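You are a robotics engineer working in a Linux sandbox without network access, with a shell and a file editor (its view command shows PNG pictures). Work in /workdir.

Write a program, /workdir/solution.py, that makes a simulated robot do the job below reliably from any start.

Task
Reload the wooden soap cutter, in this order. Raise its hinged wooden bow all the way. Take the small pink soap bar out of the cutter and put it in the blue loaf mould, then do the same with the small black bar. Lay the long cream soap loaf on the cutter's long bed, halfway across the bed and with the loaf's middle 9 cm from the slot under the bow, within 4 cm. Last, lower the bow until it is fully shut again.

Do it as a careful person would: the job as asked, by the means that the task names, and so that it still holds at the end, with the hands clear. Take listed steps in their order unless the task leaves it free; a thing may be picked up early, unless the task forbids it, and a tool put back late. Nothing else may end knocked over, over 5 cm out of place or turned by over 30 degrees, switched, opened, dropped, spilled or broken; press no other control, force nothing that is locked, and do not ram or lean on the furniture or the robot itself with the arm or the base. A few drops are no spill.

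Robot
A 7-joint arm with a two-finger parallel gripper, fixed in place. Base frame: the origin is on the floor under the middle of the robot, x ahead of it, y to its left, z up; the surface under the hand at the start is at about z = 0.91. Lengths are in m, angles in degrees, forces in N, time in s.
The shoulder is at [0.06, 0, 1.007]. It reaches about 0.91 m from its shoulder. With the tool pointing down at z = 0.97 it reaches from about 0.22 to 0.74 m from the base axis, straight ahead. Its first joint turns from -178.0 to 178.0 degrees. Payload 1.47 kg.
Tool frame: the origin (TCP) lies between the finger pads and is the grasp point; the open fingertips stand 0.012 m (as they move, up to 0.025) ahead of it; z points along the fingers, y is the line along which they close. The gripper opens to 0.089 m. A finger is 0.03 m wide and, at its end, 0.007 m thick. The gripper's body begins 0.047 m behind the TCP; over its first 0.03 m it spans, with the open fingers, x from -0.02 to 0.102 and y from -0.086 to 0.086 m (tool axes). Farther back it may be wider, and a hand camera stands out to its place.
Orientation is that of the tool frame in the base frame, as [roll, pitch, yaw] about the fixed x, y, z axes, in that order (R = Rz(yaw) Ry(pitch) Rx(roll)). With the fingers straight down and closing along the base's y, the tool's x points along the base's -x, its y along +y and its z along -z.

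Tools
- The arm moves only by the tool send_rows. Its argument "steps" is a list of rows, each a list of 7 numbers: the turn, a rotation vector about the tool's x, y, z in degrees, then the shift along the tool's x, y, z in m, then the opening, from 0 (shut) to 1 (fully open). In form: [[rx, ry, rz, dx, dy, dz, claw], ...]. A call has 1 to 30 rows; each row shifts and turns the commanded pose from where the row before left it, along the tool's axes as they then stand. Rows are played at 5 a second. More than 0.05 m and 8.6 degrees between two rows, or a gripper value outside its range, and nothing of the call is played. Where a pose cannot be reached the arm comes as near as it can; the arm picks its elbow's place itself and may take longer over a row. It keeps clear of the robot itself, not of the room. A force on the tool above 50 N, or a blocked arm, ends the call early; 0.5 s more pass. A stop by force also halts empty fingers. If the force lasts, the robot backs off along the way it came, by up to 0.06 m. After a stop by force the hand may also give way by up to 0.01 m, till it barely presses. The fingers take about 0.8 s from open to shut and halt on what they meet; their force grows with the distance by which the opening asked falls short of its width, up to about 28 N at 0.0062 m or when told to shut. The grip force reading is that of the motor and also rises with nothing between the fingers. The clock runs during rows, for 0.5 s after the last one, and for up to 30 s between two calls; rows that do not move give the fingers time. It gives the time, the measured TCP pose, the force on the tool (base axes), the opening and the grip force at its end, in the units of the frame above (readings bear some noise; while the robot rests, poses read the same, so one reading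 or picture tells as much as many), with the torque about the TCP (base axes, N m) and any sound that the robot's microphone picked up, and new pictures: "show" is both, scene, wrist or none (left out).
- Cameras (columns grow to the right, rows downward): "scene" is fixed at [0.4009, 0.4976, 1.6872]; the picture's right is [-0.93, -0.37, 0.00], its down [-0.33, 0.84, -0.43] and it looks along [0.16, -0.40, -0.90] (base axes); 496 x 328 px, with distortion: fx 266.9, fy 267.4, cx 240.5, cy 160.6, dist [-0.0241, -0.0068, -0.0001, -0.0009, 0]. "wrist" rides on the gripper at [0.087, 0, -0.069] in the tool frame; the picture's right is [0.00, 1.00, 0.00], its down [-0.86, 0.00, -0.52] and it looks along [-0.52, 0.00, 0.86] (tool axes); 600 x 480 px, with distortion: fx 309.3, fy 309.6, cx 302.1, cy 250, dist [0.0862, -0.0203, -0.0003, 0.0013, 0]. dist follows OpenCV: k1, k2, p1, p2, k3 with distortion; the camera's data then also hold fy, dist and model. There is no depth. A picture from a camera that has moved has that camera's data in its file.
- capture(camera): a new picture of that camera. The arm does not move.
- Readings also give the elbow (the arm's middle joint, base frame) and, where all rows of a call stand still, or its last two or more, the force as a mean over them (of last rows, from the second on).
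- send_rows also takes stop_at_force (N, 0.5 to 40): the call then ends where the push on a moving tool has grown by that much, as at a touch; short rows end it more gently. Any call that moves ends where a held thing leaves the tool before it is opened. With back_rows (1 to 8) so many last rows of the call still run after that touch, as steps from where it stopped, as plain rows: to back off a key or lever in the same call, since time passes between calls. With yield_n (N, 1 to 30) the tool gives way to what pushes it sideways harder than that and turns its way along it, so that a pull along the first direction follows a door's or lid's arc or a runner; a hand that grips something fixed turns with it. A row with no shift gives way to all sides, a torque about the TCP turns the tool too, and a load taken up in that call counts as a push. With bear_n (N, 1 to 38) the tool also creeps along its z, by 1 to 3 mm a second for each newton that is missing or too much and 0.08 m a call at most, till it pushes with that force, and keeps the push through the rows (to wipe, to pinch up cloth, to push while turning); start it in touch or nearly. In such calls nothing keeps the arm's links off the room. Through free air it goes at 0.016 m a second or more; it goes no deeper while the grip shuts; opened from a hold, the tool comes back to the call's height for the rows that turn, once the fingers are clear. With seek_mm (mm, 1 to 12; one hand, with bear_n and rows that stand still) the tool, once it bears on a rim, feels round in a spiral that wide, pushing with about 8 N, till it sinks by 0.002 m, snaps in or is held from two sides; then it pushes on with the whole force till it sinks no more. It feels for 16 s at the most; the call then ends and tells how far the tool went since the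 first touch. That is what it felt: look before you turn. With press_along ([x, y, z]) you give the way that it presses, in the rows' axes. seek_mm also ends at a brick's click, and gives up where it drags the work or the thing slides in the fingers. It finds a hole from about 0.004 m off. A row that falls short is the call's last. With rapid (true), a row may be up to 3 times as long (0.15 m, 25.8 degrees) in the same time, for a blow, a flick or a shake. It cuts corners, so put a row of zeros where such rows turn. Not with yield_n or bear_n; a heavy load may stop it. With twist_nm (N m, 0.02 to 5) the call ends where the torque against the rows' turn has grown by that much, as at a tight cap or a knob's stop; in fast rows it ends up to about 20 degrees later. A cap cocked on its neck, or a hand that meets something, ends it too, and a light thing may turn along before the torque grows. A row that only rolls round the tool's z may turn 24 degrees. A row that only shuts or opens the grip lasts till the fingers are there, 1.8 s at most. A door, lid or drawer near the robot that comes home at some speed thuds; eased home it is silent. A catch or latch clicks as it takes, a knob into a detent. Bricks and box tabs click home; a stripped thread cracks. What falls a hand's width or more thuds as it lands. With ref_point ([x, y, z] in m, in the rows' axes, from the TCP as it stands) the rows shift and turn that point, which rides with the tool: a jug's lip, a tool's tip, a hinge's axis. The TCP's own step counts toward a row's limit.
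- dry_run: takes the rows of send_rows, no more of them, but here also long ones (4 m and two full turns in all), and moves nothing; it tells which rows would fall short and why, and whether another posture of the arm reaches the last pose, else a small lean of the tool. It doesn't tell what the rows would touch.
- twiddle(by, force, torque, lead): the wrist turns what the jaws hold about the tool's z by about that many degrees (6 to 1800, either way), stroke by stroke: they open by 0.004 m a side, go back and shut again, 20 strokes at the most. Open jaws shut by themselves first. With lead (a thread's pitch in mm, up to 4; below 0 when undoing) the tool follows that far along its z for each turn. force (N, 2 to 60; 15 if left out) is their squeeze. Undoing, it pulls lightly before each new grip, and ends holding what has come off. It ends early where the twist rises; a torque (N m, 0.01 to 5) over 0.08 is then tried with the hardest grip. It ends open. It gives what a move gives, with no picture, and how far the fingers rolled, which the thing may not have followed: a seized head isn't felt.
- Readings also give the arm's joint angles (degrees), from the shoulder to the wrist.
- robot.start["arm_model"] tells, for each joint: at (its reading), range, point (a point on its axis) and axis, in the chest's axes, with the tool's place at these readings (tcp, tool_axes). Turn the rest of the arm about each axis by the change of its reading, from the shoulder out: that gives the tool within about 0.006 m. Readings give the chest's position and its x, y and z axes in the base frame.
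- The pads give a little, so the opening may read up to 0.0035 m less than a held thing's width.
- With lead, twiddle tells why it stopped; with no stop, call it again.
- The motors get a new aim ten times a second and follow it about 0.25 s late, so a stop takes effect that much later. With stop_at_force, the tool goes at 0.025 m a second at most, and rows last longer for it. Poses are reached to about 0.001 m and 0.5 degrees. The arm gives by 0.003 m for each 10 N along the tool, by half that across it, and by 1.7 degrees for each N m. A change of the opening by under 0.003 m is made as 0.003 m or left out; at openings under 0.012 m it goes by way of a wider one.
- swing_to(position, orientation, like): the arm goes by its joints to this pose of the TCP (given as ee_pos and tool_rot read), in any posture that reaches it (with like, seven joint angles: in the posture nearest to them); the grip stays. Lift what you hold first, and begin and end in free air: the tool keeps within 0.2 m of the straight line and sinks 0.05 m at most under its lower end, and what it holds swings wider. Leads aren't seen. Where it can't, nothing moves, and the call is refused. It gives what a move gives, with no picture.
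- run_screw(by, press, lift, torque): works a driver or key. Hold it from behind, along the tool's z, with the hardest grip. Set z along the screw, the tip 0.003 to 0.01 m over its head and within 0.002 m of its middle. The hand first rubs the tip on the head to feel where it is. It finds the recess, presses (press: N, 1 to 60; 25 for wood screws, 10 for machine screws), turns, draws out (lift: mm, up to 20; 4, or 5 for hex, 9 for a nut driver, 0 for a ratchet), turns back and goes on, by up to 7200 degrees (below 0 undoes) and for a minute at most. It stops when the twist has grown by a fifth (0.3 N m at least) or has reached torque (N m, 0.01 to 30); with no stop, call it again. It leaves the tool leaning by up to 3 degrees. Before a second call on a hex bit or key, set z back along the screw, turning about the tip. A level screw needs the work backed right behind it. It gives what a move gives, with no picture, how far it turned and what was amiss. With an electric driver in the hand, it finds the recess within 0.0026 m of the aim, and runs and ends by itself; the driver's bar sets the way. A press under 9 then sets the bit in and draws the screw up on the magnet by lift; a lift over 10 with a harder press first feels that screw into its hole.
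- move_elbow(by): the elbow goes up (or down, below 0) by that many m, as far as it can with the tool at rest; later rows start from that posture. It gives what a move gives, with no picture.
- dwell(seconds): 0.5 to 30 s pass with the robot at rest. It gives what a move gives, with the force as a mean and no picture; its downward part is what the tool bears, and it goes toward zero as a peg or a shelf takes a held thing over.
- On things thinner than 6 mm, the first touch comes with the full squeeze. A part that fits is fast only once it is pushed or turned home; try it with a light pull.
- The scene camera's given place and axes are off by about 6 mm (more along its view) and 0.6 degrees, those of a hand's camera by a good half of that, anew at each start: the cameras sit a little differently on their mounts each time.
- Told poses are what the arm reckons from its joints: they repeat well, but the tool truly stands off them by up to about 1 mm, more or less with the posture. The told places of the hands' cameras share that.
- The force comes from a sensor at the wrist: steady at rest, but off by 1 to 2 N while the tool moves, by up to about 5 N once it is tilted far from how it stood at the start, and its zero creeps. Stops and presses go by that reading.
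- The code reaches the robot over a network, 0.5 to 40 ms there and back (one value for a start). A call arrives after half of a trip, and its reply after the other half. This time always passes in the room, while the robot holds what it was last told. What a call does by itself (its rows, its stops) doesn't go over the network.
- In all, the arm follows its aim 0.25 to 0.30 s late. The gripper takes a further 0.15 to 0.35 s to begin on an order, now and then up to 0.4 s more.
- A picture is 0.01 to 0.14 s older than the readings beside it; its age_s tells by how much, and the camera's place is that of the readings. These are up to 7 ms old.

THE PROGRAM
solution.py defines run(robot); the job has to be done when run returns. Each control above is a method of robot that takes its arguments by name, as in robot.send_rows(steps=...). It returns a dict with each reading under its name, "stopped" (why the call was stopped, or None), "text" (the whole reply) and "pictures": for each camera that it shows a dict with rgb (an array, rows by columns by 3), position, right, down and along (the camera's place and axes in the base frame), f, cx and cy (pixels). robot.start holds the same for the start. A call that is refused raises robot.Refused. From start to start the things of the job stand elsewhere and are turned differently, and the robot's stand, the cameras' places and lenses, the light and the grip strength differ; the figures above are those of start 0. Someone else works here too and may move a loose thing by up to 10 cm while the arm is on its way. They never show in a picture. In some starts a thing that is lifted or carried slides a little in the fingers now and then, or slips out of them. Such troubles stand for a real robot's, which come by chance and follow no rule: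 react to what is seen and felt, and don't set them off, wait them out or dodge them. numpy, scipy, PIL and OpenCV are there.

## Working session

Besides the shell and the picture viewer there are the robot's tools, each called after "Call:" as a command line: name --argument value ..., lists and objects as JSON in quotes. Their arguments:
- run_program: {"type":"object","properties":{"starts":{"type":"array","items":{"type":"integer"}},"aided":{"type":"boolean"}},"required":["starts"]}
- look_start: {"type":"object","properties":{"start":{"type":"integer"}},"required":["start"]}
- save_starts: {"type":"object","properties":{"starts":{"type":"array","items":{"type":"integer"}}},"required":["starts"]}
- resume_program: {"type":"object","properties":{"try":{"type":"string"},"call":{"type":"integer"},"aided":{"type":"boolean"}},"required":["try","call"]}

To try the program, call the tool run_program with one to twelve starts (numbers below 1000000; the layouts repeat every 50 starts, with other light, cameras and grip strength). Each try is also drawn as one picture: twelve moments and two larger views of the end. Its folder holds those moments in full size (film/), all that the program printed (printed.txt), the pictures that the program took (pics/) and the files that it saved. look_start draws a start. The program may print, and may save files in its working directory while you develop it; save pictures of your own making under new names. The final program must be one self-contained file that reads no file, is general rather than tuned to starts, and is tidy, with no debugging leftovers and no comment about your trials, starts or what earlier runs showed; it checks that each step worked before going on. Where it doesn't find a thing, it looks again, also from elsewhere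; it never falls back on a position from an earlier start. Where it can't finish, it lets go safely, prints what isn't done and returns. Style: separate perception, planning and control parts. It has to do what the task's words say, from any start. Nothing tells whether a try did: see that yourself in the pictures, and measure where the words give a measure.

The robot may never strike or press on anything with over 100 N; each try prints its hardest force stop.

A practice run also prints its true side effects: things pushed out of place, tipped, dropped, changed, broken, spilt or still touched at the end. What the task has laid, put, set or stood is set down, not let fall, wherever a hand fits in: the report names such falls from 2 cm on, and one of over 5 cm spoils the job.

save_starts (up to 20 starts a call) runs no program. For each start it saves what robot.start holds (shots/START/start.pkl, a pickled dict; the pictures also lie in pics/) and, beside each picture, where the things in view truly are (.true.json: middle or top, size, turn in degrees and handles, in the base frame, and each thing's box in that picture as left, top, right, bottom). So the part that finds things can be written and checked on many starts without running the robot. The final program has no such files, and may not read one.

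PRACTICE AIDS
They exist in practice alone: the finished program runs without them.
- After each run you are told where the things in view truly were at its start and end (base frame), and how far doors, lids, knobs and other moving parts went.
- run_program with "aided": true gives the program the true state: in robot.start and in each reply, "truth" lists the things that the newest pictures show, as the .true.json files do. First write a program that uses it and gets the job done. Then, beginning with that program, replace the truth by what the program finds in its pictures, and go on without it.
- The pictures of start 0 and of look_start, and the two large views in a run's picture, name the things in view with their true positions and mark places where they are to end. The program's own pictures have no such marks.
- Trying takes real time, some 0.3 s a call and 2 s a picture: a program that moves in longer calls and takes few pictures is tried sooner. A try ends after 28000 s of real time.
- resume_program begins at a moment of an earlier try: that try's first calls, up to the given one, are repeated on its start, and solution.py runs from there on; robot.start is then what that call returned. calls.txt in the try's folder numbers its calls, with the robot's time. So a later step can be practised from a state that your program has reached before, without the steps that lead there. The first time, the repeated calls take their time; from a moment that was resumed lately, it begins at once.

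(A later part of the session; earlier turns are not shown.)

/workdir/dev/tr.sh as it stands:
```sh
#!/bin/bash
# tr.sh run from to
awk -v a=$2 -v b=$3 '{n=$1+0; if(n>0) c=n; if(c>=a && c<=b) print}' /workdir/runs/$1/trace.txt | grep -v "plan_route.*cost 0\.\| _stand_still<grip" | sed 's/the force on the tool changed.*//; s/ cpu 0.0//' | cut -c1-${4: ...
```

Call:
run_program --starts '[29,8,33,13,9,28,11,39,18,37,3,17]' --aided true

```text
start 29: the program ran to its end; ended at 335 s after 157 calls; force stops 0; side effects: none; picture: runs/013_start29/film.png
truly, at the start (base frame, m): cutter bow middle [0.485, 0.362, 1.029], turned to -0.0 degrees (shut 0.0, open 68.0); pink clay soap bar middle [0.435, 0.391, 0.985], turned -135.0 degrees; silicone loaf mould middle [0.201, 0.671, 0.945], turned -73.0 degrees; charcoal soap bar middle [0.378, 0.448, 0.985], turned -135.0 degrees; oat soap loaf middle [0.039, 0.578, 0.939], turned 9.0 degrees; soap cutter bed top [0.435, 0.391, 0.956], turned -45.0 degrees; wing nut middle [0.549, 0.304, 0.964], turned to 0.0 degrees (shut 0.0, open 360.0); microwave door middle [0.68, -0.145, 1.051], turned to 0.0 degrees (shut 0.0, open 100.0)
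truly, at the end (base frame, m): cutter bow middle [0.491, 0.367, 1.029], turned to -0.0 degrees (shut 0.0, open 68.0); pink clay soap bar middle [0.196, 0.71, 0.944], turned -161.0 degrees; silicone loaf mould middle [0.201, 0.671, 0.945], turned -73.0 degrees; charcoal soap bar middle [0.211, 0.641, 0.944], turned -161.0 degrees; oat soap loaf middle [0.42, 0.428, 0.985], turned 136.0 degrees; soap cutter bed top [0.44, 0.395, 0.956], turned -44.0 degrees; wing nut middle [0.556, 0.31, 0.964], turned to 0.0 degrees (shut 0.0, open 360.0); wooden soap cutter middle [0.435, 0.414, 0.968], turned -44.0 degrees
truly, parts that move: cutter bow turns from 0 (shut) to 68 (open) degrees: -0 at the start, -0 to 68 on the way, -0 at the end; wing nut turns from 0 (shut) to 360 (open) degrees: 0 at the start, 0 to 0 on the way, 0 at the end; microwave door turns from 0 (shut) to 100 (open) degrees: 0 at the start, 0 to 0 on the way, 0 at the end; dial turns from 0 (shut) to 355 (open) degrees: 0 at the start, 0 to 0 on the way, 0 at the end
[156] The cutter is reloaded.

start 8: the program ran to its end; ended at 339 s after 153 calls; force stops 0; side effects: none; picture: runs/013_start8/film.png
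truly, at the start (base frame, m): cutter bow middle [0.371, 0.358, 1.029], turned to -0.0 degrees (shut 0.0, open 68.0); pink clay soap bar middle [0.321, 0.388, 0.985], turned -135.0 degrees; silicone loaf mould middle [0.194, 0.717, 0.945], turned -121.0 degrees; charcoal soap bar middle [0.264, 0.444, 0.985], turned -135.0 degrees; oat soap loaf middle [0.043, 0.538, 0.939], turned 6.0 degrees; soap cutter bed top [0.321, 0.388, 0.956], turned -45.0 degrees; wooden soap cutter middle [0.317, 0.407, 0.968], turned -45.0 degrees; wing nut middle [0.435, 0.301, 0.964], turned to 0.0 degrees (shut 0.0, open 360.0)
truly, at the end (base frame, m): cutter bow middle [0.373, 0.359, 1.029], turned to -0.0 degrees (shut 0.0, open 68.0); pink clay soap bar middle [0.217, 0.753, 0.944], turned -30.0 degrees; silicone loaf mould middle [0.194, 0.717, 0.945], turned -121.0 degrees; charcoal soap bar middle [0.177, 0.693, 0.944], turned -35.0 degrees; oat soap loaf middle [0.303, 0.422, 0.985], turned 136.0 degrees; wing nut middle [0.437, 0.302, 0.964], turned to 0.0 degrees (shut 0.0, open 360.0); wooden soap cutter middle [0.318, 0.407, 0.968], turned -44.0 degrees
truly, parts that move: cutter bow turns from 0 (shut) to 68 (open) degrees: -0 at the start, -0 to 68 on the way, -0 at the end; wing nut turns from 0 (shut) to 360 (open) degrees: 0 at the start, 0 to 0 on the way, 0 at the end; dial turns from 0 (shut) to 355 (open) degrees: 0 at the start, 0 to 0 on the way, 0 at the end; tap lever turns from 0 (shut) to 40 (open) degrees: -0 at the start, -0 to -0 on the way, -0 at the end; tap spout turns from 0 (shut) to 60 (open) degrees: 0 at the start, 0 to 0 on the way, 0 at the end
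[152] The cutter is reloaded.

start 33: the program ran to its end; ended at 380 s after 172 calls; force stops 0; side effects: none; picture: runs/013_start33/film.png
truly, at the start (base frame, m): cutter bow middle [0.355, 0.492, 1.029], turned to -0.0 degrees (shut 0.0, open 68.0); pink clay soap bar middle [0.305, 0.521, 0.985], turned -135.0 degrees; silicone loaf mould middle [0.194, 0.849, 0.945], turned 44.0 degrees; charcoal soap bar middle [0.248, 0.578, 0.985], turned -135.0 degrees; oat soap loaf middle [0.049, 0.675, 0.939], turned -154.0 degrees; soap cutter bed top [0.305, 0.521, 0.956], turned -45.0 degrees; wooden soap cutter middle [0.3, 0.54, 0.968], turned -45.0 degrees; wing nut middle [0.419, 0.434, 0.964], turned to 0.0 degrees (shut 0.0, open 360.0)
truly, at the end (base frame, m): cutter bow middle [0.355, 0.492, 1.029], turned to -0.0 degrees (shut 0.0, open 68.0); pink clay soap bar middle [0.209, 0.857, 0.941], turned 143.0 degrees; silicone loaf mould middle [0.193, 0.848, 0.945], turned 44.0 degrees; charcoal soap bar middle [0.164, 0.821, 0.944], turned 134.0 degrees; oat soap loaf middle [0.287, 0.553, 0.985], turned 135.0 degrees; wing nut middle [0.418, 0.434, 0.964], turned to 0.0 degrees (shut 0.0, open 360.0)
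truly, parts that move: cutter bow turns from 0 (shut) to 68 (open) degrees: -0 at the start, -0 to 68 on the way, -0 at the end; wing nut turns from 0 (shut) to 360 (open) degrees: 0 at the start, 0 to 0 on the way, 0 at the end; dial turns from 0 (shut) to 355 (open) degrees: 0 at the start, 0 to 0 on the way, 0 at the end; tap lever turns from 0 (shut) to 40 (open) degrees: -0 at the start, -0 to -0 on the way, -0 at the end
[84] Trying again: the black bar met something on its way down.
[87] Trying again: the place for the black bar is not where it was.
[171] The cutter is reloaded.

start 13: the program ran to its end; ended at 404 s after 186 calls; force stops 0; side effects: none; picture: runs/013_start13/film.png
truly, at the start (base frame, m): cutter bow middle [0.599, -0.021, 1.029], turned to -0.0 degrees (shut 0.0, open 68.0); pink clay soap bar middle [0.584, 0.035, 0.985], turned -180.0 degrees; silicone loaf mould middle [0.737, 0.352, 0.945], turned -89.0 degrees; charcoal soap bar middle [0.584, 0.115, 0.985], turned -180.0 degrees; oat soap loaf middle [0.377, 0.434, 0.941], turned -113.0 degrees; soap cutter bed top [0.584, 0.035, 0.956], turned -90.0 degrees
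truly, at the end (base frame, m): cutter bow middle [0.599, -0.022, 1.029], turned to -0.0 degrees (shut 0.0, open 68.0); pink clay soap bar middle [0.737, 0.386, 0.944], turned -180.0 degrees; silicone loaf mould middle [0.737, 0.351, 0.945], turned -89.0 degrees; charcoal soap bar middle [0.737, 0.314, 0.944], turned -179.0 degrees; oat soap loaf middle [0.595, 0.073, 0.985], turned -90.0 degrees; soap cutter bed top [0.584, 0.035, 0.956], turned -90.0 degrees; wooden soap cutter middle [0.594, 0.051, 0.968], turned -90.0 degrees
truly, parts that move: cutter bow turns from 0 (shut) to 68 (open) degrees: -0 at the start, -0 to 68 on the way, -0 at the end; wing nut turns from 0 (shut) to 360 (open) degrees: 0 at the start, 0 to 0 on the way, 0 at the end; dial turns from 0 (shut) to 355 (open) degrees: 0 at the start, 0 to 0 on the way, 0 at the end
[79] Trying again: the black bar slipped out of the fingers.
[114] Trying again: the loaf slipped out of the fingers.
[127] Trying again: the loaf slipped out of the fingers.
[185] The cutter is reloaded.

start 9: the program ran to its end; ended at 377 s after 168 calls; force stops 0; side effects: none; picture: runs/013_start9/film.png
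truly, at the start (base frame, m): cutter bow middle [0.475, 0.392, 1.029], turned to -0.0 degrees (shut 0.0, open 68.0); pink clay soap bar middle [0.425, 0.421, 0.985], turned -135.0 degrees; silicone loaf mould middle [0.124, 0.627, 0.945], turned -64.0 degrees; charcoal soap bar middle [0.368, 0.477, 0.985], turned -135.0 degrees; oat soap loaf middle [0.218, 0.315, 0.939], turned -56.0 degrees; soap cutter bed top [0.425, 0.421, 0.956], turned -45.0 degrees; wooden soap cutter middle [0.421, 0.44, 0.968], turned -45.0 degrees
truly, at the end (base frame, m): cutter bow middle [0.484, 0.396, 1.029], turned to -0.0 degrees (shut 0.0, open 68.0); pink clay soap bar middle [0.081, 0.645, 0.944], turned 179.0 degrees; silicone loaf mould middle [0.081, 0.609, 0.945], turned -91.0 degrees; charcoal soap bar middle [0.085, 0.574, 0.944], turned 179.0 degrees; oat soap loaf middle [0.411, 0.458, 0.985], turned 137.0 degrees; soap cutter bed top [0.433, 0.423, 0.956], turned -43.0 degrees; wing nut middle [0.55, 0.34, 0.964], turned to 0.0 degrees (shut 0.0, open 360.0); wooden soap cutter middle [0.428, 0.442, 0.968], turned -43.0 degrees
truly, parts that move: cutter bow turns from 0 (shut) to 68 (open) degrees: -0 at the start, -0 to 68 on the way, -0 at the end; wing nut turns from 0 (shut) to 360 (open) degrees: 0 at the start, 0 to 0 on the way, 0 at the end; dial turns from 0 (shut) to 355 (open) degrees: 0 at the start, 0 to 0 on the way, 0 at the end
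[86] Trying again: the place for the black bar is not where it was.
[88] Trying again: the black bar slipped out of the fingers.
[167] The cutter is reloaded.

start 28: the program ran to its end; ended at 302 s after 140 calls; force stops 0; side effects: none; picture: runs/013_start28/film.png
truly, at the start (base frame, m): cutter bow middle [0.473, 0.389, 1.029], turned to -0.0 degrees (shut 0.0, open 68.0); pink clay soap bar middle [0.422, 0.418, 0.985], turned -135.0 degrees; silicone loaf mould middle [0.225, 0.64, 0.945], turned -134.0 degrees; charcoal soap bar middle [0.365, 0.475, 0.985], turned -135.0 degrees; oat soap loaf middle [0.187, 0.291, 0.939], turned -114.0 degrees; soap cutter bed top [0.422, 0.418, 0.956], turned -45.0 degrees; wooden soap cutter middle [0.418, 0.437, 0.968], turned -45.0 degrees
truly, at the end (base frame, m): cutter bow middle [0.473, 0.389, 1.029], turned to -0.0 degrees (shut 0.0, open 68.0); pink clay soap bar middle [0.248, 0.67, 0.944], turned -45.0 degrees; silicone loaf mould middle [0.226, 0.64, 0.945], turned -134.0 degrees; charcoal soap bar middle [0.201, 0.615, 0.944], turned -45.0 degrees; oat soap loaf middle [0.403, 0.452, 0.985], turned -45.0 degrees; soap cutter bed top [0.422, 0.418, 0.956], turned -45.0 degrees; wing nut middle [0.536, 0.331, 0.964], turned to 0.0 degrees (shut 0.0, open 360.0); wooden soap cutter middle [0.418, 0.437, 0.968], turned -45.0 degrees
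truly, parts that move: cutter bow turns from 0 (shut) to 68 (open) degrees: -0 at the start, -0 to 68 on the way, -0 at the end; wing nut turns from 0 (shut) to 360 (open) degrees: 0 at the start, 0 to 0 on the way, 0 at the end; dial turns from 0 (shut) to 355 (open) degrees: 0 at the start, 0 to 0 on the way, 0 at the end
[139] The cutter is reloaded.

start 11: the program ran to its end; ended at 323 s after 149 calls; force stops 0; side effects: none; picture: runs/013_start11/film.png
truly, at the start (base frame, m): cutter bow middle [0.548, -0.01, 1.029], turned to -0.0 degrees (shut 0.0, open 68.0); pink clay soap bar middle [0.533, 0.047, 0.985], turned 180.0 degrees; silicone loaf mould middle [0.585, 0.399, 0.945], turned -67.0 degrees; charcoal soap bar middle [0.533, 0.127, 0.985], turned 180.0 degrees; oat soap loaf middle [0.371, 0.44, 0.939], turned -84.0 degrees; soap cutter bed top [0.533, 0.047, 0.956], turned -90.0 degrees
truly, at the end (base frame, m): cutter bow middle [0.551, -0.01, 1.029], turned to -0.0 degrees (shut 0.0, open 68.0); pink clay soap bar middle [0.576, 0.434, 0.944], turned -157.0 degrees; silicone loaf mould middle [0.586, 0.398, 0.945], turned -67.0 degrees; charcoal soap bar middle [0.602, 0.365, 0.944], turned -156.0 degrees; oat soap loaf middle [0.545, 0.088, 0.985], turned -89.0 degrees; soap cutter bed top [0.535, 0.047, 0.956], turned -89.0 degrees; wooden soap cutter middle [0.546, 0.063, 0.968], turned -89.0 degrees; lid middle [0.75, 0.23, 1.177], turned -90.0 degrees
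truly, parts that move: cutter bow turns from 0 (shut) to 68 (open) degrees: -0 at the start, -0 to 68 on the way, -0 at the end; wing nut turns from 0 (shut) to 360 (open) degrees: 0 at the start, 0 to 0 on the way, 0 at the end; dial turns from 0 (shut) to 355 (open) degrees: 0 at the start, 0 to 0 on the way, 0 at the end
[103] Trying again: the loaf met something on its way down.
[148] The cutter is reloaded.

start 39: the program ran to its end; ended at 317 s after 145 calls; force stops 0; side effects: none; picture: runs/013_start39/film.png
truly, at the start (base frame, m): cutter bow middle [0.398, 0.455, 1.029], turned to -0.0 degrees (shut 0.0, open 68.0); pink clay soap bar middle [0.347, 0.484, 0.985], turned -135.0 degrees; silicone loaf mould middle [0.143, 0.824, 0.945], turned 110.0 degrees; charcoal soap bar middle [0.291, 0.541, 0.985], turned -135.0 degrees; oat soap loaf middle [0.088, 0.617, 0.939], turned 30.0 degrees; soap cutter bed top [0.347, 0.484, 0.956], turned -45.0 degrees; wing nut middle [0.461, 0.397, 0.964], turned to 0.0 degrees (shut 0.0, open 360.0)
truly, at the end (base frame, m): cutter bow middle [0.402, 0.458, 1.029], turned to -0.0 degrees (shut 0.0, open 68.0); pink clay soap bar middle [0.13, 0.865, 0.944], turned 12.0 degrees; silicone loaf mould middle [0.143, 0.824, 0.945], turned 110.0 degrees; charcoal soap bar middle [0.154, 0.797, 0.944], turned -146.0 degrees; oat soap loaf middle [0.328, 0.52, 0.985], turned 136.0 degrees; soap cutter bed top [0.351, 0.486, 0.956], turned -44.0 degrees; wing nut middle [0.466, 0.401, 0.964], turned to 0.0 degrees (shut 0.0, open 360.0); microwave door middle [0.574, -0.11, 1.051], turned to 0.0 degrees (shut 0.0, open 100.0)
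truly, parts that move: cutter bow turns from 0 (shut) to 68 (open) degrees: -0 at the start, -0 to 68 on the way, -0 at the end; wing nut turns from 0 (shut) to 360 (open) degrees: 0 at the start, 0 to 0 on the way, 0 at the end; tap lever turns from 0 (shut) to 40 (open) degrees: -0 at the start, -0 to -0 on the way, -0 at the end; dial turns from 0 (shut) to 355 (open) degrees: 0 at the start, 0 to 0 on the way, 0 at the end; microwave door turns from 0 (shut) to 100 (open) degrees: 0 at the start, 0 to 0 on the way, 0 at the end
[144] The cutter is reloaded.

start 18: the program ran to its end; ended at 324 s after 152 calls; force stops 0; side effects: none; picture: runs/013_start18/film.png
truly, at the start (base frame, m): cutter bow middle [0.509, 0.04, 1.029], turned to -0.0 degrees (shut 0.0, open 68.0); pink clay soap bar middle [0.494, 0.097, 0.985], turned 180.0 degrees; silicone loaf mould middle [0.698, 0.472, 0.945], turned 87.0 degrees; charcoal soap bar middle [0.494, 0.177, 0.985], turned 180.0 degrees; oat soap loaf middle [0.336, 0.432, 0.939], turned -40.0 degrees; soap cutter bed top [0.494, 0.097, 0.956], turned -90.0 degrees; wing nut middle [0.513, -0.045, 0.964], turned to 0.0 degrees (shut 0.0, open 360.0); wooden soap cutter middle [0.505, 0.113, 0.968], turned -90.0 degrees; microwave door middle [0.328, -0.484, 1.051], turned to 0.0 degrees (shut 0.0, open 100.0)
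truly, at the end (base frame, m): cutter bow middle [0.509, 0.04, 1.029], turned to -0.0 degrees (shut 0.0, open 68.0); pink clay soap bar middle [0.7, 0.509, 0.944], turned 179.0 degrees; silicone loaf mould middle [0.698, 0.472, 0.945], turned 87.0 degrees; charcoal soap bar middle [0.698, 0.437, 0.944], turned 177.0 degrees; oat soap loaf middle [0.505, 0.135, 0.985], turned 90.0 degrees; soap cutter bed top [0.494, 0.097, 0.956], turned -90.0 degrees; wooden soap cutter middle [0.505, 0.113, 0.968], turned -90.0 degrees; wing nut middle [0.513, -0.045, 0.964], turned to 0.0 degrees (shut 0.0, open 360.0)
truly, parts that move: cutter bow turns from 0 (shut) to 68 (open) degrees: -0 at the start, -0 to 68 on the way, -0 at the end; wing nut turns from 0 (shut) to 360 (open) degrees: 0 at the start, 0 to 0 on the way, 0 at the end; microwave door turns from 0 (shut) to 100 (open) degrees: 0 at the start, 0 to 0 on the way, 0 at the end; dial turns from 0 (shut) to 355 (open) degrees: 0 at the start, 0 to 0 on the way, 0 at the end; tap lever turns from 0 (shut) to 40 (open) degrees: -0 at the start, -0 to -0 on the way, -0 at the end; tap spout turns from 0 (shut) to 60 (open) degrees: 0 at the start, 0 to 0 on the way, 0 at the end
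[151] The cutter is reloaded.

start 37: the program ran to its end; ended at 352 s after 166 calls; force stops 0; side effects: none; picture: runs/013_start37/film.png
truly, at the start (base frame, m): cutter bow middle [0.445, -0.012, 1.029], turned to -0.0 degrees (shut 0.0, open 68.0); pink clay soap bar middle [0.429, 0.046, 0.985], turned -179.0 degrees; silicone loaf mould middle [0.638, 0.418, 0.945], turned 111.0 degrees; charcoal soap bar middle [0.428, 0.125, 0.985], turned -180.0 degrees; oat soap loaf middle [0.319, 0.345, 0.939], turned 139.0 degrees; soap cutter bed top [0.429, 0.044, 0.956], turned -89.0 degrees; wooden soap cutter middle [0.44, 0.061, 0.968], turned -89.0 degrees; wing nut middle [0.45, -0.097, 0.964], turned to 0.0 degrees (shut 0.0, open 360.0); lid middle [0.75, 0.23, 1.177], turned -90.0 degrees; distilled water bottle cap middle [0.75, 0.09, 1.075], turned -90.0 degrees; lid middle [0.75, 0.37, 1.191], turned -90.0 degrees
truly, at the end (base frame, m): cutter bow middle [0.444, -0.01, 1.029], turned to -0.0 degrees (shut 0.0, open 68.0); pink clay soap bar middle [0.628, 0.451, 0.944], turned -159.0 degrees; silicone loaf mould middle [0.638, 0.418, 0.945], turned 111.0 degrees; charcoal soap bar middle [0.655, 0.389, 0.944], turned -158.0 degrees; oat soap loaf middle [0.438, 0.082, 0.985], turned -90.0 degrees; wooden soap cutter middle [0.439, 0.063, 0.968], turned -90.0 degrees; lid middle [0.75, 0.23, 1.177], turned -90.0 degrees; wing nut middle [0.448, -0.096, 0.964], turned to 0.0 degrees (shut 0.0, open 360.0)
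truly, parts that move: cutter bow turns from 0 (shut) to 68 (open) degrees: -0 at the start, -0 to 68 on the way, -0 at the end; wing nut turns from 0 (shut) to 360 (open) degrees: 0 at the start, 0 to 0 on the way, 0 at the end; dial turns from 0 (shut) to 355 (open) degrees: 0 at the start, 0 to 0 on the way, 0 at the end
[165] The cutter is reloaded.

start 3: the program ran to its end; ended at 305 s after 144 calls; force stops 0; side effects: none; picture: runs/013_start3/film.png
truly, at the start (base frame, m): cutter bow middle [0.499, 0.056, 1.029], turned to -0.0 degrees (shut 0.0, open 68.0); pink clay soap bar middle [0.484, 0.113, 0.985], turned 180.0 degrees; silicone loaf mould middle [0.602, 0.455, 0.947], turned 73.0 degrees; charcoal soap bar middle [0.484, 0.193, 0.985], turned 180.0 degrees; oat soap loaf middle [0.325, 0.451, 0.941], turned 78.0 degrees; soap cutter bed top [0.484, 0.113, 0.956], turned -90.0 degrees; wing nut middle [0.503, -0.029, 0.964], turned to 0.0 degrees (shut 0.0, open 360.0); microwave door middle [0.278, -0.534, 1.051], turned to 0.0 degrees (shut 0.0, open 100.0); wooden soap cutter middle [0.495, 0.129, 0.968], turned -90.0 degrees; dial middle [0.7, -0.204, 0.958], turned to 0.0 degrees (shut 0.0, open 355.0)
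truly, at the end (base frame, m): cutter bow middle [0.498, 0.057, 1.029], turned to -0.0 degrees (shut 0.0, open 68.0); pink clay soap bar middle [0.614, 0.491, 0.946], turned 164.0 degrees; silicone loaf mould middle [0.602, 0.455, 0.947], turned 73.0 degrees; charcoal soap bar middle [0.595, 0.42, 0.945], turned 163.0 degrees; oat soap loaf middle [0.494, 0.149, 0.985], turned 91.0 degrees; soap cutter bed top [0.483, 0.113, 0.956], turned -90.0 degrees; wooden soap cutter middle [0.494, 0.13, 0.968], turned -90.0 degrees; wing nut middle [0.501, -0.029, 0.964], turned to 0.0 degrees (shut 0.0, open 360.0); lid middle [0.75, 0.23, 1.177], turned -90.0 degrees
truly, parts that move: cutter bow turns from 0 (shut) to 68 (open) degrees: -0 at the start, -0 to 68 on the way, -0 at the end; wing nut turns from 0 (shut) to 360 (open) degrees: 0 at the start, 0 to 0 on the way, 0 at the end; microwave door turns from 0 (shut) to 100 (open) degrees: 0 at the start, 0 to 0 on the way, 0 at the end; dial turns from 0 (shut) to 355 (open) degrees: 0 at the start, 0 to 0 on the way, 0 at the end; tap lever turns from 0 (shut) to 40 (open) degrees: -0 at the start, -0 to -0 on the way, -0 at the end; tap spout turns from 0 (shut) to 60 (open) degrees: 0 at the start, 0 to 0 on the way, 0 at the end
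[143] The cutter is reloaded.

start 17: the program ran to its end; ended at 315 s after 145 calls; force stops 0; side effects: none; picture: runs/013_start17/film.png
truly, at the start (base frame, m): cutter bow middle [0.499, 0.089, 1.029], turned to -0.0 degrees (shut 0.0, open 68.0); pink clay soap bar middle [0.484, 0.146, 0.985], turned 180.0 degrees; silicone loaf mould middle [0.585, 0.445, 0.945], turned 177.0 degrees; charcoal soap bar middle [0.484, 0.226, 0.985], turned 180.0 degrees; oat soap loaf middle [0.302, 0.324, 0.939], turned 70.0 degrees; soap cutter bed top [0.484, 0.146, 0.956], turned -90.0 degrees; wing nut middle [0.503, 0.004, 0.964], turned to 0.0 degrees (shut 0.0, open 360.0); dial middle [0.7, -0.171, 0.958], turned to 0.0 degrees (shut 0.0, open 355.0); microwave door middle [0.278, -0.534, 1.051], turned to 0.0 degrees (shut 0.0, open 100.0)
truly, at the end (base frame, m): cutter bow middle [0.499, 0.09, 1.029], turned to -0.0 degrees (shut 0.0, open 68.0); pink clay soap bar middle [0.62, 0.442, 0.944], turned -94.0 degrees; silicone loaf mould middle [0.583, 0.445, 0.945], turned 178.0 degrees; charcoal soap bar middle [0.547, 0.448, 0.944], turned -93.0 degrees; oat soap loaf middle [0.495, 0.184, 0.985], turned 90.0 degrees; soap cutter bed top [0.484, 0.146, 0.956], turned -90.0 degrees; wooden soap cutter middle [0.494, 0.163, 0.968], turned -90.0 degrees; wing nut middle [0.502, 0.004, 0.964], turned to 0.0 degrees (shut 0.0, open 360.0); lid middle [0.75, 0.23, 1.177], turned -90.0 degrees
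truly, parts that move: cutter bow turns from 0 (shut) to 68 (open) degrees: -0 at the start, -0 to 68 on the way, -0 at the end; wing nut turns from 0 (shut) to 360 (open) degrees: 0 at the start, 0 to 0 on the way, 0 at the end; dial turns from 0 (shut) to 355 (open) degrees: 0 at the start, 0 to 0 on the way, 0 at the end; microwave door turns from 0 (shut) to 100 (open) degrees: 0 at the start, 0 to 0 on the way, 0 at the end; tap lever turns from 0 (shut) to 40 (open) degrees: -0 at the start, -0 to -0 on the way, -0 at the end; tap spout turns from 0 (shut) to 60 (open) degrees: 0 at the start, 0 to 0 on the way, 0 at the end
[144] The cutter is reloaded.
```

```bash
cd /workdir && for r in 013_start9 013_start29 013_start39 013_start8; do echo == $r; grep -E "bow_to_stop|inspect want cutter.*bow" runs/$r/trace.txt | sed 's/q\[.*\] mean/mean/; s/black bar\[[^]]*\]//; s/pink bar\[[^]]*\]//; s/mould\[[^]]*\]//; s/loaf\[[^]]*\]//; s/swing_bow<bow_to_stop<turn_bow//; s/F\[[^]]*\]//' | cut -c1-150 | head -16; done
```

```text
== 013_start9
    4 see wrist in inspect want cutter:  cutter[1 -1 -0 -0d]   bow 0.4/-0.0 cpu 1.4
    10 see wrist in inspect want cutter:  cutter[0 -0 -0 -0d]   bow 0.5/-0.0 cpu 1.1
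  35 t80.5  n15 p[0.5684, 0.4792, 1.1447]  w0.018 mean force: [-1.7, -0.59, 0.03]
  36 t81.9  n4 p[0.574, 0.4844, 1.1428]  w0.018 mean force: [-1.53, 0.07, -0.13]
  37 t83.1  n3 p[0.5754, 0.4862, 1.1423]  w0.018 mean force: [-2.29, 0.43, -0.08]
  38 t84.3  n3 p[0.5772, 0.4876, 1.1417]  w0.018 mean force: [-1.01, 0.12, -0.05]
  39 t86.3  n3 p[0.5786, 0.4891, 1.1413]  w0.018 mean force: [-0.96, 0.13, -0.08]
  40 t87.5  n3 p[0.5796, 0.4904, 1.141]  w0.018 mean force: [-3.18, -1.6, -0.01]
  41 t88.6  n3 p[0.5804, 0.4919, 1.1411]  w0.018 mean force: [-2.28, -1.61, 0.02]
  42 t89.8  n3 p[0.5816, 0.4936, 1.141]  w0.018 mean force: [-4.3, -1.7, -0.1]
  43 t91.0  n3 p[0.5829, 0.4952, 1.1411]  w0.018 mean force: [-4.11, -2.49, -0.15]
  44 t92.2  n3 p[0.5843, 0.4969, 1.141]  w0.018 mean force: [-3.72, -1.38, 0.12]
  45 t93.4  n3 p[0.5856, 0.4985, 1.141]  w0.018 mean force: [-4.65, -2.1, -0.07]
    49 see wrist in inspect want cutter:  cutter[-1 0 -1 0d]    bow 67.8/68.0 cpu 1.1
    112 see wrist in inspect want cutter: cutter[-0 -0 -1 0d]  bow 68.1/68.0 cpu 1.3
    132 see wrist in inspect want cutter: cutter[-0 0 -1 0d]  bow 68.0/68.0 cpu 1.3
== 013_start29
    4 see wrist in inspect want cutter:  cutter[-1 2 0 0d]   bow 0.2/-0.0 cpu 2.7
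    10 see wrist in inspect want cutter:  cutter[-1 2 0 0d]   bow 0.1/-0.0 cpu 1.6
  35 t82.1  n15 p[0.5783, 0.4508, 1.1453]  w0.0179 mean force: [-1.24, -1.62, 0.05]
  36 t83.5  n4 p[0.583, 0.4568, 1.1439]  w0.0179 mean force: [-3.63, -2.88, -0.15]
  37 t84.7  n3 p[0.584, 0.458, 1.144]  w0.0179 mean force: [-4.05, -2.57, -0.04]
  38 t85.8  n3 p[0.5855, 0.4598, 1.1436]  w0.0179 mean force: [-4.71, -2.52, -0.23]
  39 t87.0  n3 p[0.587, 0.4613, 1.1435]  w0.0179 mean force: [-3.9, -0.96, -0.16]
  40 t88.2  n3 p[0.5886, 0.4632, 1.143]  w0.0179 mean force: [-3.24, -0.76, 0.0]
  41 t89.4  n3 p[0.5893, 0.4634, 1.143]  w0.0179 mean force: [-5.33, -2.85, 0.19]
    45 see wrist in inspect want cutter:  cutter[-1 2 0 0d]   bow 66.4/66.6 cpu 1.0
  52 t110.1  n4 p[0.5855, 0.4598, 1.1551]  w0.0179 mean force: [-0.55, -2.66, 0.06]
  53 t111.3  n3 p[0.5844, 0.4587, 1.1552]  w0.0179 mean force: [2.41, -0.29, 0.26]
  54 t112.5  n3 p[0.5854, 0.4596, 1.1551]  w0.0179 mean force: [-0.58, -1.8, 1.23]
  55 t113.7  n3 p[0.5856, 0.4599, 1.155]  w0.0179 mean force: [-2.75, -4.25, 1.51]
  56 t114.8  n3 p[0.5872, 0.4621, 1.1547]  w0.0179 mean force: [-3.75, -3.8, 1.66]
    60 see wrist in inspect want cutter:  cutter[-1 3 0 0d]    bow 67.8/68.0 cpu 1.1
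== 013_start39
    4 see wrist in inspect want cutter:  cutter[-0 -0 -0 0d]   bow 0.2/-0.0 cpu 2.8
    10 see wrist in inspect want cutter:  cutter[0 -0 -0 0d]   bow 0.2/-0.0 cpu 1.3
  35 t79.4  n15 p[0.4914, 0.5428, 1.145]  w0.018 mean force: [0.66, -2.5, 0.44]
  36 t80.7  n4 p[0.4968, 0.5483, 1.1429]  w0.018 mean force: [0.87, -2.67, 0.21]
  37 t81.8  n3 p[0.4991, 0.5501, 1.142]  w0.018 mean force: [1.09, -2.6, 0.14]
  38 t83.0  n3 p[0.5004, 0.5515, 1.1417]  w0.018 mean force: [1.36, -2.18, 0.4]
  39 t84.1  n3 p[0.501, 0.5523, 1.1418]  w0.018 mean force: [-0.71, -4.38, 0.48]
  40 t85.3  n3 p[0.5018, 0.554, 1.1418]  w0.018 mean force: [-1.35, -4.65, 1.05]
  41 t86.4  n3 p[0.5027, 0.5558, 1.1415]  w0.018 mean force: [-1.41, -4.42, 1.14]
  42 t87.6  n3 p[0.5039, 0.5576, 1.1414]  w0.018 mean force: [-2.58, -5.11, 1.91]
    46 see wrist in inspect want cutter:  cutter[1 1 -0 0d]    bow 67.8/68.0 cpu 1.0
    91 see wrist in inspect want cutter: cutter[0 1 -0 0d]  bow 67.9/68.0 cpu 1.4
    109 see wrist in inspect want cutter: cutter[0 1 -0 0d]  bow 67.9/68.0 cpu 1.3
    111 see wrist in inspect want cutter: cutter[-0 1 -1 0d]  bow 67.9/68.0 cpu 1.1
  136 t302.3  n17 p[0.3704, 0.4196, 1.0738]  w0.018 mean force: [1.22, -1.06, 2.83]
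  137 t303.7  n4 p[0.3668, 0.4158, 1.0677]  w0.018 mean force: [2.08, -3.07, 2.08]
== 013_start8
    4 see wrist in inspect want cutter:  cutter[0 1 -0 0d]   bow -0.1/-0.0 cpu 1.6
    10 see wrist in inspect want cutter:  cutter[-0 1 0 0d]   bow -0.1/-0.0 cpu 1.2
  35 t80.3  n15 p[0.4673, 0.4493, 1.1345]  w0.018 mean force: [-0.34, -2.09, 0.23]
  36 t81.7  n4 p[0.4727, 0.4548, 1.1323]  w0.018 mean force: [0.27, -2.29, 0.25]
  37 t82.9  n3 p[0.4743, 0.4561, 1.1319]  w0.018 mean force: [0.12, -2.0, 0.2]
  38 t84.1  n3 p[0.4758, 0.4579, 1.1311]  w0.018 mean force: [0.07, -1.54, 0.18]
  39 t85.3  n3 p[0.4763, 0.4585, 1.1308]  w0.018 mean force: [-1.94, -3.65, 0.13]
  40 t86.5  n3 p[0.477, 0.4603, 1.131]  w0.018 mean force: [-2.76, -3.57, 0.31]
  41 t87.7  n3 p[0.4779, 0.4619, 1.1308]  w0.018 mean force: [-3.66, -4.56, 0.21]
    45 see wrist in inspect want cutter: cutter[0 2 0 0d]    bow 67.4/68.0 cpu 2.1
    92 see wrist in inspect want cutter: cutter[-1 1 0 0d]  bow 67.5/68.0 cpu 1.3
    111 see wrist in inspect want cutter: cutter[-1 1 -0 0d]  bow 67.5/68.0 cpu 1.0
    113 see wrist in inspect want cutter: cutter[-1 1 -0 0d]  bow 67.5/68.0 cpu 1.3
    119 see wrist in inspect want cutter: cutter[-0 2 -0 0d]   bow 67.4/68.0 cpu 1.3
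  142 t322.7  n17 p[0.3426, 0.323, 1.0746]  w0.018 mean force: [4.86, 0.27, 0.52]
  143 t324.1  n4 p[0.339, 0.3195, 1.0688]  w0.018 mean force: [5.59, 0.69, 0.47]
```

```bash
cd /workdir && dev/tr.sh 013_start33 62 112 230; echo; dev/tr.sh 013_start11 96 110 230
```

```text
  62 t138.7 slide<set_down<move_soap n2 p[0.1912, 0.8409, 1.0596] F[-0.1, -0.5, -0.5] w0.0252 q[86, 54, 4, 47, -71, 41, 78] e[0.08, 0.27, 1.13] 
  63 t143.2 feel_towards<lower<set_down n18 p[0.191, 0.8419, 0.9919] F[0.1, -0.4, -1.0] w0.0252 q[87, 57, 0, 51, -76, 37, 87] e[0.07, 0.27, 1.12] 
  64 t144.3 grip<lower<set_down n1 p[0.1912, 0.8418, 0.9933] F[0.0, -0.6, -0.1] w0.0292 q[87, 57, 0, 52, -76, 37, 87] e[0.07, 0.27, 1.12] mean force: [-0.03, -0.55, -0.42]
  65 t146.9 slide<lower<set_down n10 p[0.1917, 0.8411, 1.0592] F[0.1, -0.6, -0.2] w0.0292 q[86, 54, 3, 47, -70, 40, 77] e[0.08, 0.27, 1.14] 
  66 t150.3 travel<inspect<move_soap n10 p[0.172, 0.7611, 1.0834] F[-0.5, -0.5, 0.2] w0.0292 q[64, 38, 30, 63, -30, 48, 20] e[0.13, 0.21, 1.21] 
  67 t151.3 inspect<move_soap<persist n0 p[0.1723, 0.7609, 1.0835] F[-0.4, -0.6, 0.7] w0.0292 q[72, 36, 17, 64, -19, 46, 15] e[0.11, 0.21, 1.21] out of reach, approached as far as the arm can: row 1
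    68 see wrist in inspect want mould: mould[-0 -1 -1 -0d] pink bar[-0 0 -0 0d] bow 68.0/68.0 cpu 0.5
  69 t153.7 travel<inspect<move_soap n3 p[0.1739, 0.7591, 1.0833] F[-0.4, -0.4, 0.4] w0.0292 q[71, 36, 17, 64, -19, 47, 15] e[0.11, 0.21, 1.21] 
    70 see wrist in inspect want mould: mould[-0 -1 -1 -0d] pink bar[-1 1 -0 0d] bow 68.0/68.0 cpu 0.6
  71 t157.7 travel<inspect<move_soap n10 p[0.2418, 0.5426, 1.1268] F[-0.5, -0.5, 0.4] w0.0292 q[50, -7, 20, 113, 10, 39, -12] e[0.05, 0.02, 1.3] 
    72 see wrist in inspect want black bar: black bar[0 -0 -1 -0d] cutter[-0 -0 -1 -0d] loaf[0 -1 -0 -0d] mould[-0 -1 -1 -0d] bow 68.0/68.0 cpu 0.9
    plan_pick: axis 0 cost 18.0 tilt 37 cpu 3.6
  73 t164.1 grip<pick_up<move_soap n1 p[0.2416, 0.5431, 1.127] F[-0.3, -0.4, 0.1] w0.0399 q[50, -7, 20, 113, 10, 39, -12] e[0.05, 0.02, 1.3] mean force: [-0.3, -0.44, 0.23]
  74 t169.0 travel<approach<pick_up n19 p[0.2768, 0.5498, 1.0695] F[-0.2, -0.3, 0.5] w0.0399 q[36, 15, 24, 92, 32, 68, -87] e[0.14, 0.09, 1.28] 
    75 see wrist in approach want black bar: black bar[0 0 -1 -0d] loaf[0 -1 -0 -0d] bow 68.0/68.0 cpu 1.1
  76 t171.8 slide<reach_for<pick_up n2 p[0.2746, 0.5516, 1.0656] F[-0.2, -0.1, 0.3] w0.0399 q[36, 15, 24, 91, 32, 69, -87] e[0.15, 0.09, 1.28] 
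  77 t175.4 feel_towards<reach_for<pick_up n14 p[0.2504, 0.5744, 1.0209] F[-0.2, -0.2, 0.3] w0.0399 q[42, 18, 22, 95, 33, 61, -88] e[0.15, 0.1, 1.27] 
  78 t176.5 grip<reach_for<pick_up n1 p[0.2513, 0.5746, 1.0212] F[-0.2, 0.1, 0.4] w0.0248 q[42, 18, 22, 95, 33, 61, -88] e[0.15, 0.1, 1.27] mean force: [-0.05, 0.0, 0.4]
  79 t178.5 slide<pick_up<move_soap n7 p[0.2511, 0.5743, 1.0812] F[-0.1, -0.2, -0.5] w0.0248 q[41, 16, 22, 88, 31, 68, -83] e[0.14, 0.1, 1.27] 
    80 see wrist in pick_up want None: loaf[0 -1 -0 -0d] held err [ 0. -1. -3.] bow 68.0/68.0 cpu 0.2
    plan_set_down: row [ 0.      0.0007 -0.042  13.2291  2.7565  6.3132  0.0156] cost 14.2 tilt 41 z 0.9993 open 0.0290 parked False cpu 0.5
  81 t184.5 travel<set_down<move_soap n17 p[0.1636, 0.8114, 1.0656] F[-0.1, -0.5, -0.9] w0.0248 q[82, 51, 8, 43, -26, 50, 40] e[0.09, 0.26, 1.15] 
    82 see wrist in set_down want mould: mould[-0 -1 -1 0d] pink bar[-1 1 -0 0d] held err [-0. -0. -3.] bow 68.0/68.0 cpu 0.6
    plan_set_down: row [ 0.      0.0009 -0.042  12.8325  3.9181  5.8138  0.0144] cost 12.7 tilt 41 z 0.9989 open 0.0290 parked False cpu 0.2
  83 t187.0 slide<set_down<move_soap n2 p[0.1634, 0.8111, 1.066] F[-0.2, -0.7, -0.9] w0.0248 q[82, 50, 8, 43, -25, 50, 40] e[0.09, 0.26, 1.15] 
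  84 t189.5 feel_towards<lower<set_down n18 p[0.1643, 0.8113, 1.0309] F[-0.2, -0.6, 0.5] w0.0248 q[82, 49, 7, 51, -27, 43, 43] e[0.09, 0.25, 1.16] stopped in row 8: 
Trying again: the black bar met something on its way down.
  85 t191.8 slide<get_clear<persist n9 p[0.1465, 0.7749, 1.0758] F[-0.1, -0.4, -0.6] w0.0248 q[82, 37, 7, 64, -27, 44, 45] e[0.08, 0.22, 1.21] 
    plan_set_down: row [  0.       0.0046  -0.0589 -61.8824   0.       0.       0.    ] cost 1.1 tilt 37 z 0.9765 open 0.0400 parked True cpu 1.0
  86 t196.8 travel<set_down<move_soap n13 p[0.1977, 0.4384, 1.0167] F[-0.1, -0.4, -0.8] w0.0248 q[75, -25, -3, 149, -2, 20, 1] e[0.04, -0.07, 1.29] 
    87 see wrist in set_down want mould: held err [-0. -1. -3.] bow 68.0/68.0 cpu 0.3
    plan_set_down: row [  0.       0.0346   0.0167 -62.031    0.       0.       0.    ] cost 0.8 tilt 37 z 0.9772 open 0.0400 parked True cpu 0.2
Trying again: the place for the black bar is not where it was.
  88 t200.2 slide<get_clear<persist n8 p[0.1976, 0.4385, 1.0698] F[-0.2, -0.6, -0.8] w0.0248 q[75, -28, -2, 142, -2, 29, 1] e[0.04, -0.09, 1.29] 
    plan_set_down: row [  0.      -0.0024   0.1318 -61.6376   0.       0.       0.    ] cost 0.8 tilt 37 z 0.9772 open 0.0400 parked True cpu 1.1
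  89 t203.8 travel<set_down<move_soap n9 p[0.0581, 0.5684, 1.0169] F[-0.3, -0.6, -0.7] w0.0248 q[69, -3, 23, 126, -26, 23, 39] e[0.05, 0.04, 1.3] 
    90 see wrist in set_down want mould: loaf[0 -1 -1 -0d] held err [ 1. -1. -2.] bow 68.0/68.0 cpu 0.2
    plan_set_down: row [  0.       0.0103   0.1318 -61.6014   0.       0.       0.    ] cost 0.9 tilt 38 z 0.9762 open 0.0400 parked True cpu 0.2
  91 t205.9 slide<set_down<move_soap n2 p[0.0679, 0.5765, 1.0159] F[0.0, -0.7, -0.6] w0.0248 q[68, -1, 22, 125, -27, 22, 39] e[0.06, 0.05, 1.3] 
  92 t209.6 feel_towards<lower<set_down n15 p[0.0669, 0.5776, 0.9753] F[-0.4, -1.1, 0.8] w0.0248 q[67, 2, 22, 127, -37, 17, 47] e[0.07, 0.06, 1.3] stopped in row 15: 
  93 t210.7 grip<lower<set_down n1 p[0.0669, 0.5775, 0.9752] F[-0.1, -0.6, 0.3] w0.0399 q[67, 2, 22, 127, -38, 16, 48] e[0.07, 0.06, 1.3] mean force: [-0.18, -0.7, 0.47]
  94 t212.7 slide<lower<set_down n7 p[0.0672, 0.5771, 1.0171] F[-0.2, -0.4, 0.1] w0.0399 q[67, -2, 23, 125, -26, 21, 38] e[0.06, 0.04, 1.3] 
      TRUTH moved oat soap loaf [0.049, 0.675, 0.939] -154.0 -> {'name': 'oat soap loaf', 'centre': [-0.018, 0.649, 0.939], 'size': [0.158, 0.052, 0.058], 'yaw': -154.0, 'tilt': 0, 'foot_top_z': [0.91, 0.968]}
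  95 t215.1 travel<inspect<move_soap n9 p[0.1788, 0.7586, 1.0826] F[-0.2, -0.6, -0.2] w0.0399 q[67, 37, 24, 63, -20, 48, 11] e[0.13, 0.21, 1.21] 
    96 see wrist in inspect want mould: mould[1 0 -1 -0d] pink bar[-1 1 -0 0d] bow 68.0/68.0 cpu 0.4
  97 t218.9 travel<inspect<move_soap n10 p[0.0626, 0.5476, 1.0821] F[0.0, -0.8, 0.0] w0.0399 q[61, -12, 29, 123, -2, 32, 12] e[0.03, -0.0, 1.3] 
    98 see wrist in inspect want black bar: black bar[-0 -1 -0 -1d] loaf[1 -0 -0 0d] bow 68.0/68.0 cpu 1.3
    plan_pick: axis 0 cost 9.6 tilt 55 cpu 4.5
  99 t226.3 grip<pick_up<move_soap n1 p[0.0626, 0.5481, 1.0821] F[0.0, -0.5, 0.2] w0.0399 q[61, -12, 29, 123, -2, 32, 12] e[0.03, -0.0, 1.3] mean force: [-0.04, -0.52, 0.11]
  100 t228.0 travel<approach<pick_up n6 p[0.0505, 0.5252, 1.0135] F[0.0, -0.5, 0.4] w0.0399 q[28, -25, 61, 147, -23, -8, 48] e[-0.05, -0.01, 1.28] 
    101 see wrist in approach want black bar: black bar[0 -1 -0 -1d] loaf[0 -0 -0 0d] bow 68.0/68.0 cpu 1.1
  102 t231.2 slide<reach_for<pick_up n2 p[0.0526, 0.5299, 1.0103] F[0.0, -0.5, 0.4] w0.0399 q[23, -25, 61, 144, -41, -9, 64] e[-0.05, 0.0, 1.28] 
  103 t235.9 feel_towards<reach_for<pick_up n14 p[0.0648, 0.5737, 0.9786] F[-0.1, -0.6, 0.4] w0.0399 q[42, 2, 46, 127, -106, 13, 113] e[0.07, 0.06, 1.3] 
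  104 t237.2 grip<reach_for<pick_up n1 p[0.0647, 0.5737, 0.9787] F[-0.1, -0.5, 0.5] w0.0252 q[42, 2, 46, 127, -106, 13, 113] e[0.07, 0.06, 1.3] mean force: [-0.07, -0.6, 0.46]
  105 t239.2 slide<pick_up<move_soap n7 p[0.0657, 0.5735, 1.0389] F[0.2, -0.5, -0.2] w0.0252 q[42, -6, 43, 129, -75, 6, 85] e[0.04, 0.03, 1.3] 
    106 see wrist in pick_up want None: loaf[0 -0 -0 0d] mould[1 0 -1 -0d] held err [ 1. -1. -3.] bow 68.0/68.0 cpu 0.3
    plan_set_down: row [ 0.      0.002  -0.042   1.3543  0.0331  0.1966  0.0127] cost 6.6 tilt 56 z 0.9987 open 0.0290 parked False cpu 0.6
  107 t244.1 travel<set_down<move_soap n11 p[0.1584, 0.8108, 1.0667] F[0.3, -0.9, -0.6] w0.0252 q[75, 53, 37, 50, -83, 60, 75] e[0.1, 0.26, 1.15] 
    108 see wrist in set_down want mould: mould[0 0 -1 0d] pink bar[-1 1 -0 0d] held err [ 0. -1. -3.] bow 68.0/68.0 cpu 0.6
    plan_set_down: row [ 0.      0.0021 -0.042   1.0495  0.0331  0.1706  0.0128] cost 6.2 tilt 56 z 0.9988 open 0.0290 parked False cpu 0.2
  109 t246.6 slide<set_down<move_soap n2 p[0.1575, 0.8118, 1.0673] F[0.0, -0.9, -0.7] w0.0252 q[75, 53, 37, 49, -83, 60, 75] e[0.1, 0.26, 1.15] 
  110 t251.2 feel_towards<lower<set_down n19 p[0.1564, 0.8121, 0.9991] F[0.0, -0.9, -0.9] w0.0252 q[74, 54, 34, 56, -86, 55, 84] e[0.1, 0.26, 1.14] 
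  111 t252.3 grip<lower<set_down n1 p[0.1565, 0.8121, 0.9992] F[0.0, -0.8, -0.2] w0.0292 q[74, 54, 34, 56, -86, 55, 84] e[0.1, 0.26, 1.14] mean force: [-0.05, -0.93, -0.35]
  112 t254.8 slide<lower<set_down n10 p[0.1568, 0.8116, 1.0674] F[-0.1, -0.7, -0.1] w0.0292 q[76, 53, 36, 49, -81, 60, 75] e[0.09, 0.26, 1.15] 

  96 t213.5 feel_towards<reach_for<pick_up n14 p[0.3701, 0.4405, 0.9484] F[-0.6, 0.2, -0.1] w0.0673 q[24, 17, 34, 102, -10, 64, -34] e[0.16, 0.08, 1.28] 
  97 t215.2 grip<reach_for<pick_up n1 p[0.3702, 0.4406, 0.9486] F[-0.5, 0.5, -0.2] w0.0518 q[24, 17, 34, 102, -10, 64, -34] e[0.16, 0.08, 1.28] mean force: [-0.65, 0.07, 0.09]
  98 t217.4 slide<pick_up<move_soap n8 p[0.3702, 0.4408, 1.0087] F[-0.7, 0.2, -5.0] w0.0518 q[25, 14, 35, 95, -9, 74, -35] e[0.15, 0.08, 1.28] 
    99 see wrist in pick_up want None: held err [-1.  0. -2.] bow 68.2/68.0 cpu 0.2
    plan_set_down: row [ 0.  0. -0.  0.  0.  0.  0.] cost 0.3 tilt 0 z 0.9954 open 0.0560 parked False cpu 0.3
  100 t222.1 travel<set_down<move_soap n15 p[0.5448, 0.0892, 1.0357] F[-0.9, 0.0, -5.4] w0.0518 q[-4, 3, 15, 102, -1, 75, -79] e[0.13, 0.01, 1.3] 
    101 see wrist in set_down want cutter: cutter[-1 1 -1 -0d] held err [ 0.  1. -2.] bow 68.2/68.0 cpu 0.7
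    plan_set_down: row [ 0.  0. -0.  0.  0.  0.  0.] cost 0.3 tilt 0 z 0.9954 open 0.0560 parked False cpu 0.3
  102 t224.8 slide<set_down<move_soap n2 p[0.5445, 0.0885, 1.0356] F[-0.7, 0.1, -4.8] w0.0518 q[-5, 2, 15, 103, 0, 74, -80] e[0.12, 0.01, 1.3] 
  103 t226.6 feel_towards<lower<set_down n15 p[0.5444, 0.0878, 1.0146] F[-0.5, 0.1, 0.1] w0.0533 q[-4, 3, 15, 106, 0, 72, -80] e[0.13, 0.01, 1.3] stopped in row 6: 
Trying again: the loaf met something on its way down.
  104 t228.8 slide<get_clear<persist n8 p[0.5441, 0.0878, 1.0696] F[-0.8, 0.1, -5.0] w0.0518 q[-4, 2, 15, 97, -1, 80, -79] e[0.12, 0.01, 1.3] 
    plan_set_down: row [ 0.  0. -0.  0.  0.  0.  0.] cost 6.5 tilt 0 z 0.9954 open 0.0560 parked False cpu 0.4
    plan_route: rows 19 cost 2.0 cpu 0.8
  105 t234.3 travel<set_down<move_soap n19 p[0.5438, 0.088, 1.035] F[-1.0, -0.2, -4.9] w0.0518 q[-3, 2, 14, 103, -1, 75, -79] e[0.12, 0.01, 1.3] 
    106 see wrist in set_down want cutter: cutter[-1 2 -1 -0d] held err [-1.  1. -2.] bow 68.2/68.0 cpu 0.7
    plan_set_down: row [ 0.  0. -0.  0.  0.  0.  0.] cost 8.0 tilt 0 z 1.0156 open 0.0670 parked False cpu 0.2
  107 t237.2 slide<set_down<move_soap n3 p[0.5436, 0.0891, 1.0554] F[-0.8, 0.1, -5.2] w0.0518 q[-3, 3, 14, 99, -1, 78, -80] e[0.13, 0.01, 1.3] 
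  108 t240.9 feel_towards<lower<set_down n15 p[0.5448, 0.0893, 1.0148] F[-1.0, 0.0, -2.6] w0.0518 q[-3, 3, 14, 106, 0, 72, -80] e[0.13, 0.01, 1.3] stopped in row 15: 
  109 t242.2 grip<lower<set_down n1 p[0.5443, 0.0893, 1.0148] F[-0.8, 0.0, -0.3] w0.067 q[-3, 3, 14, 106, 0, 72, -80] e[0.13, 0.01, 1.3] mean force: [-0.58, 0.03, -1.06]
  110 t244.2 slide<lower<set_down n7 p[0.5441, 0.0892, 1.0554] F[-0.7, -0.1, -0.7] w0.067 q[-3, 3, 14, 100, 0, 78, -80] e[0.12, 0.01, 1.3] 
    plan_route: rows 14 cost 1.3 cpu 0.6
```

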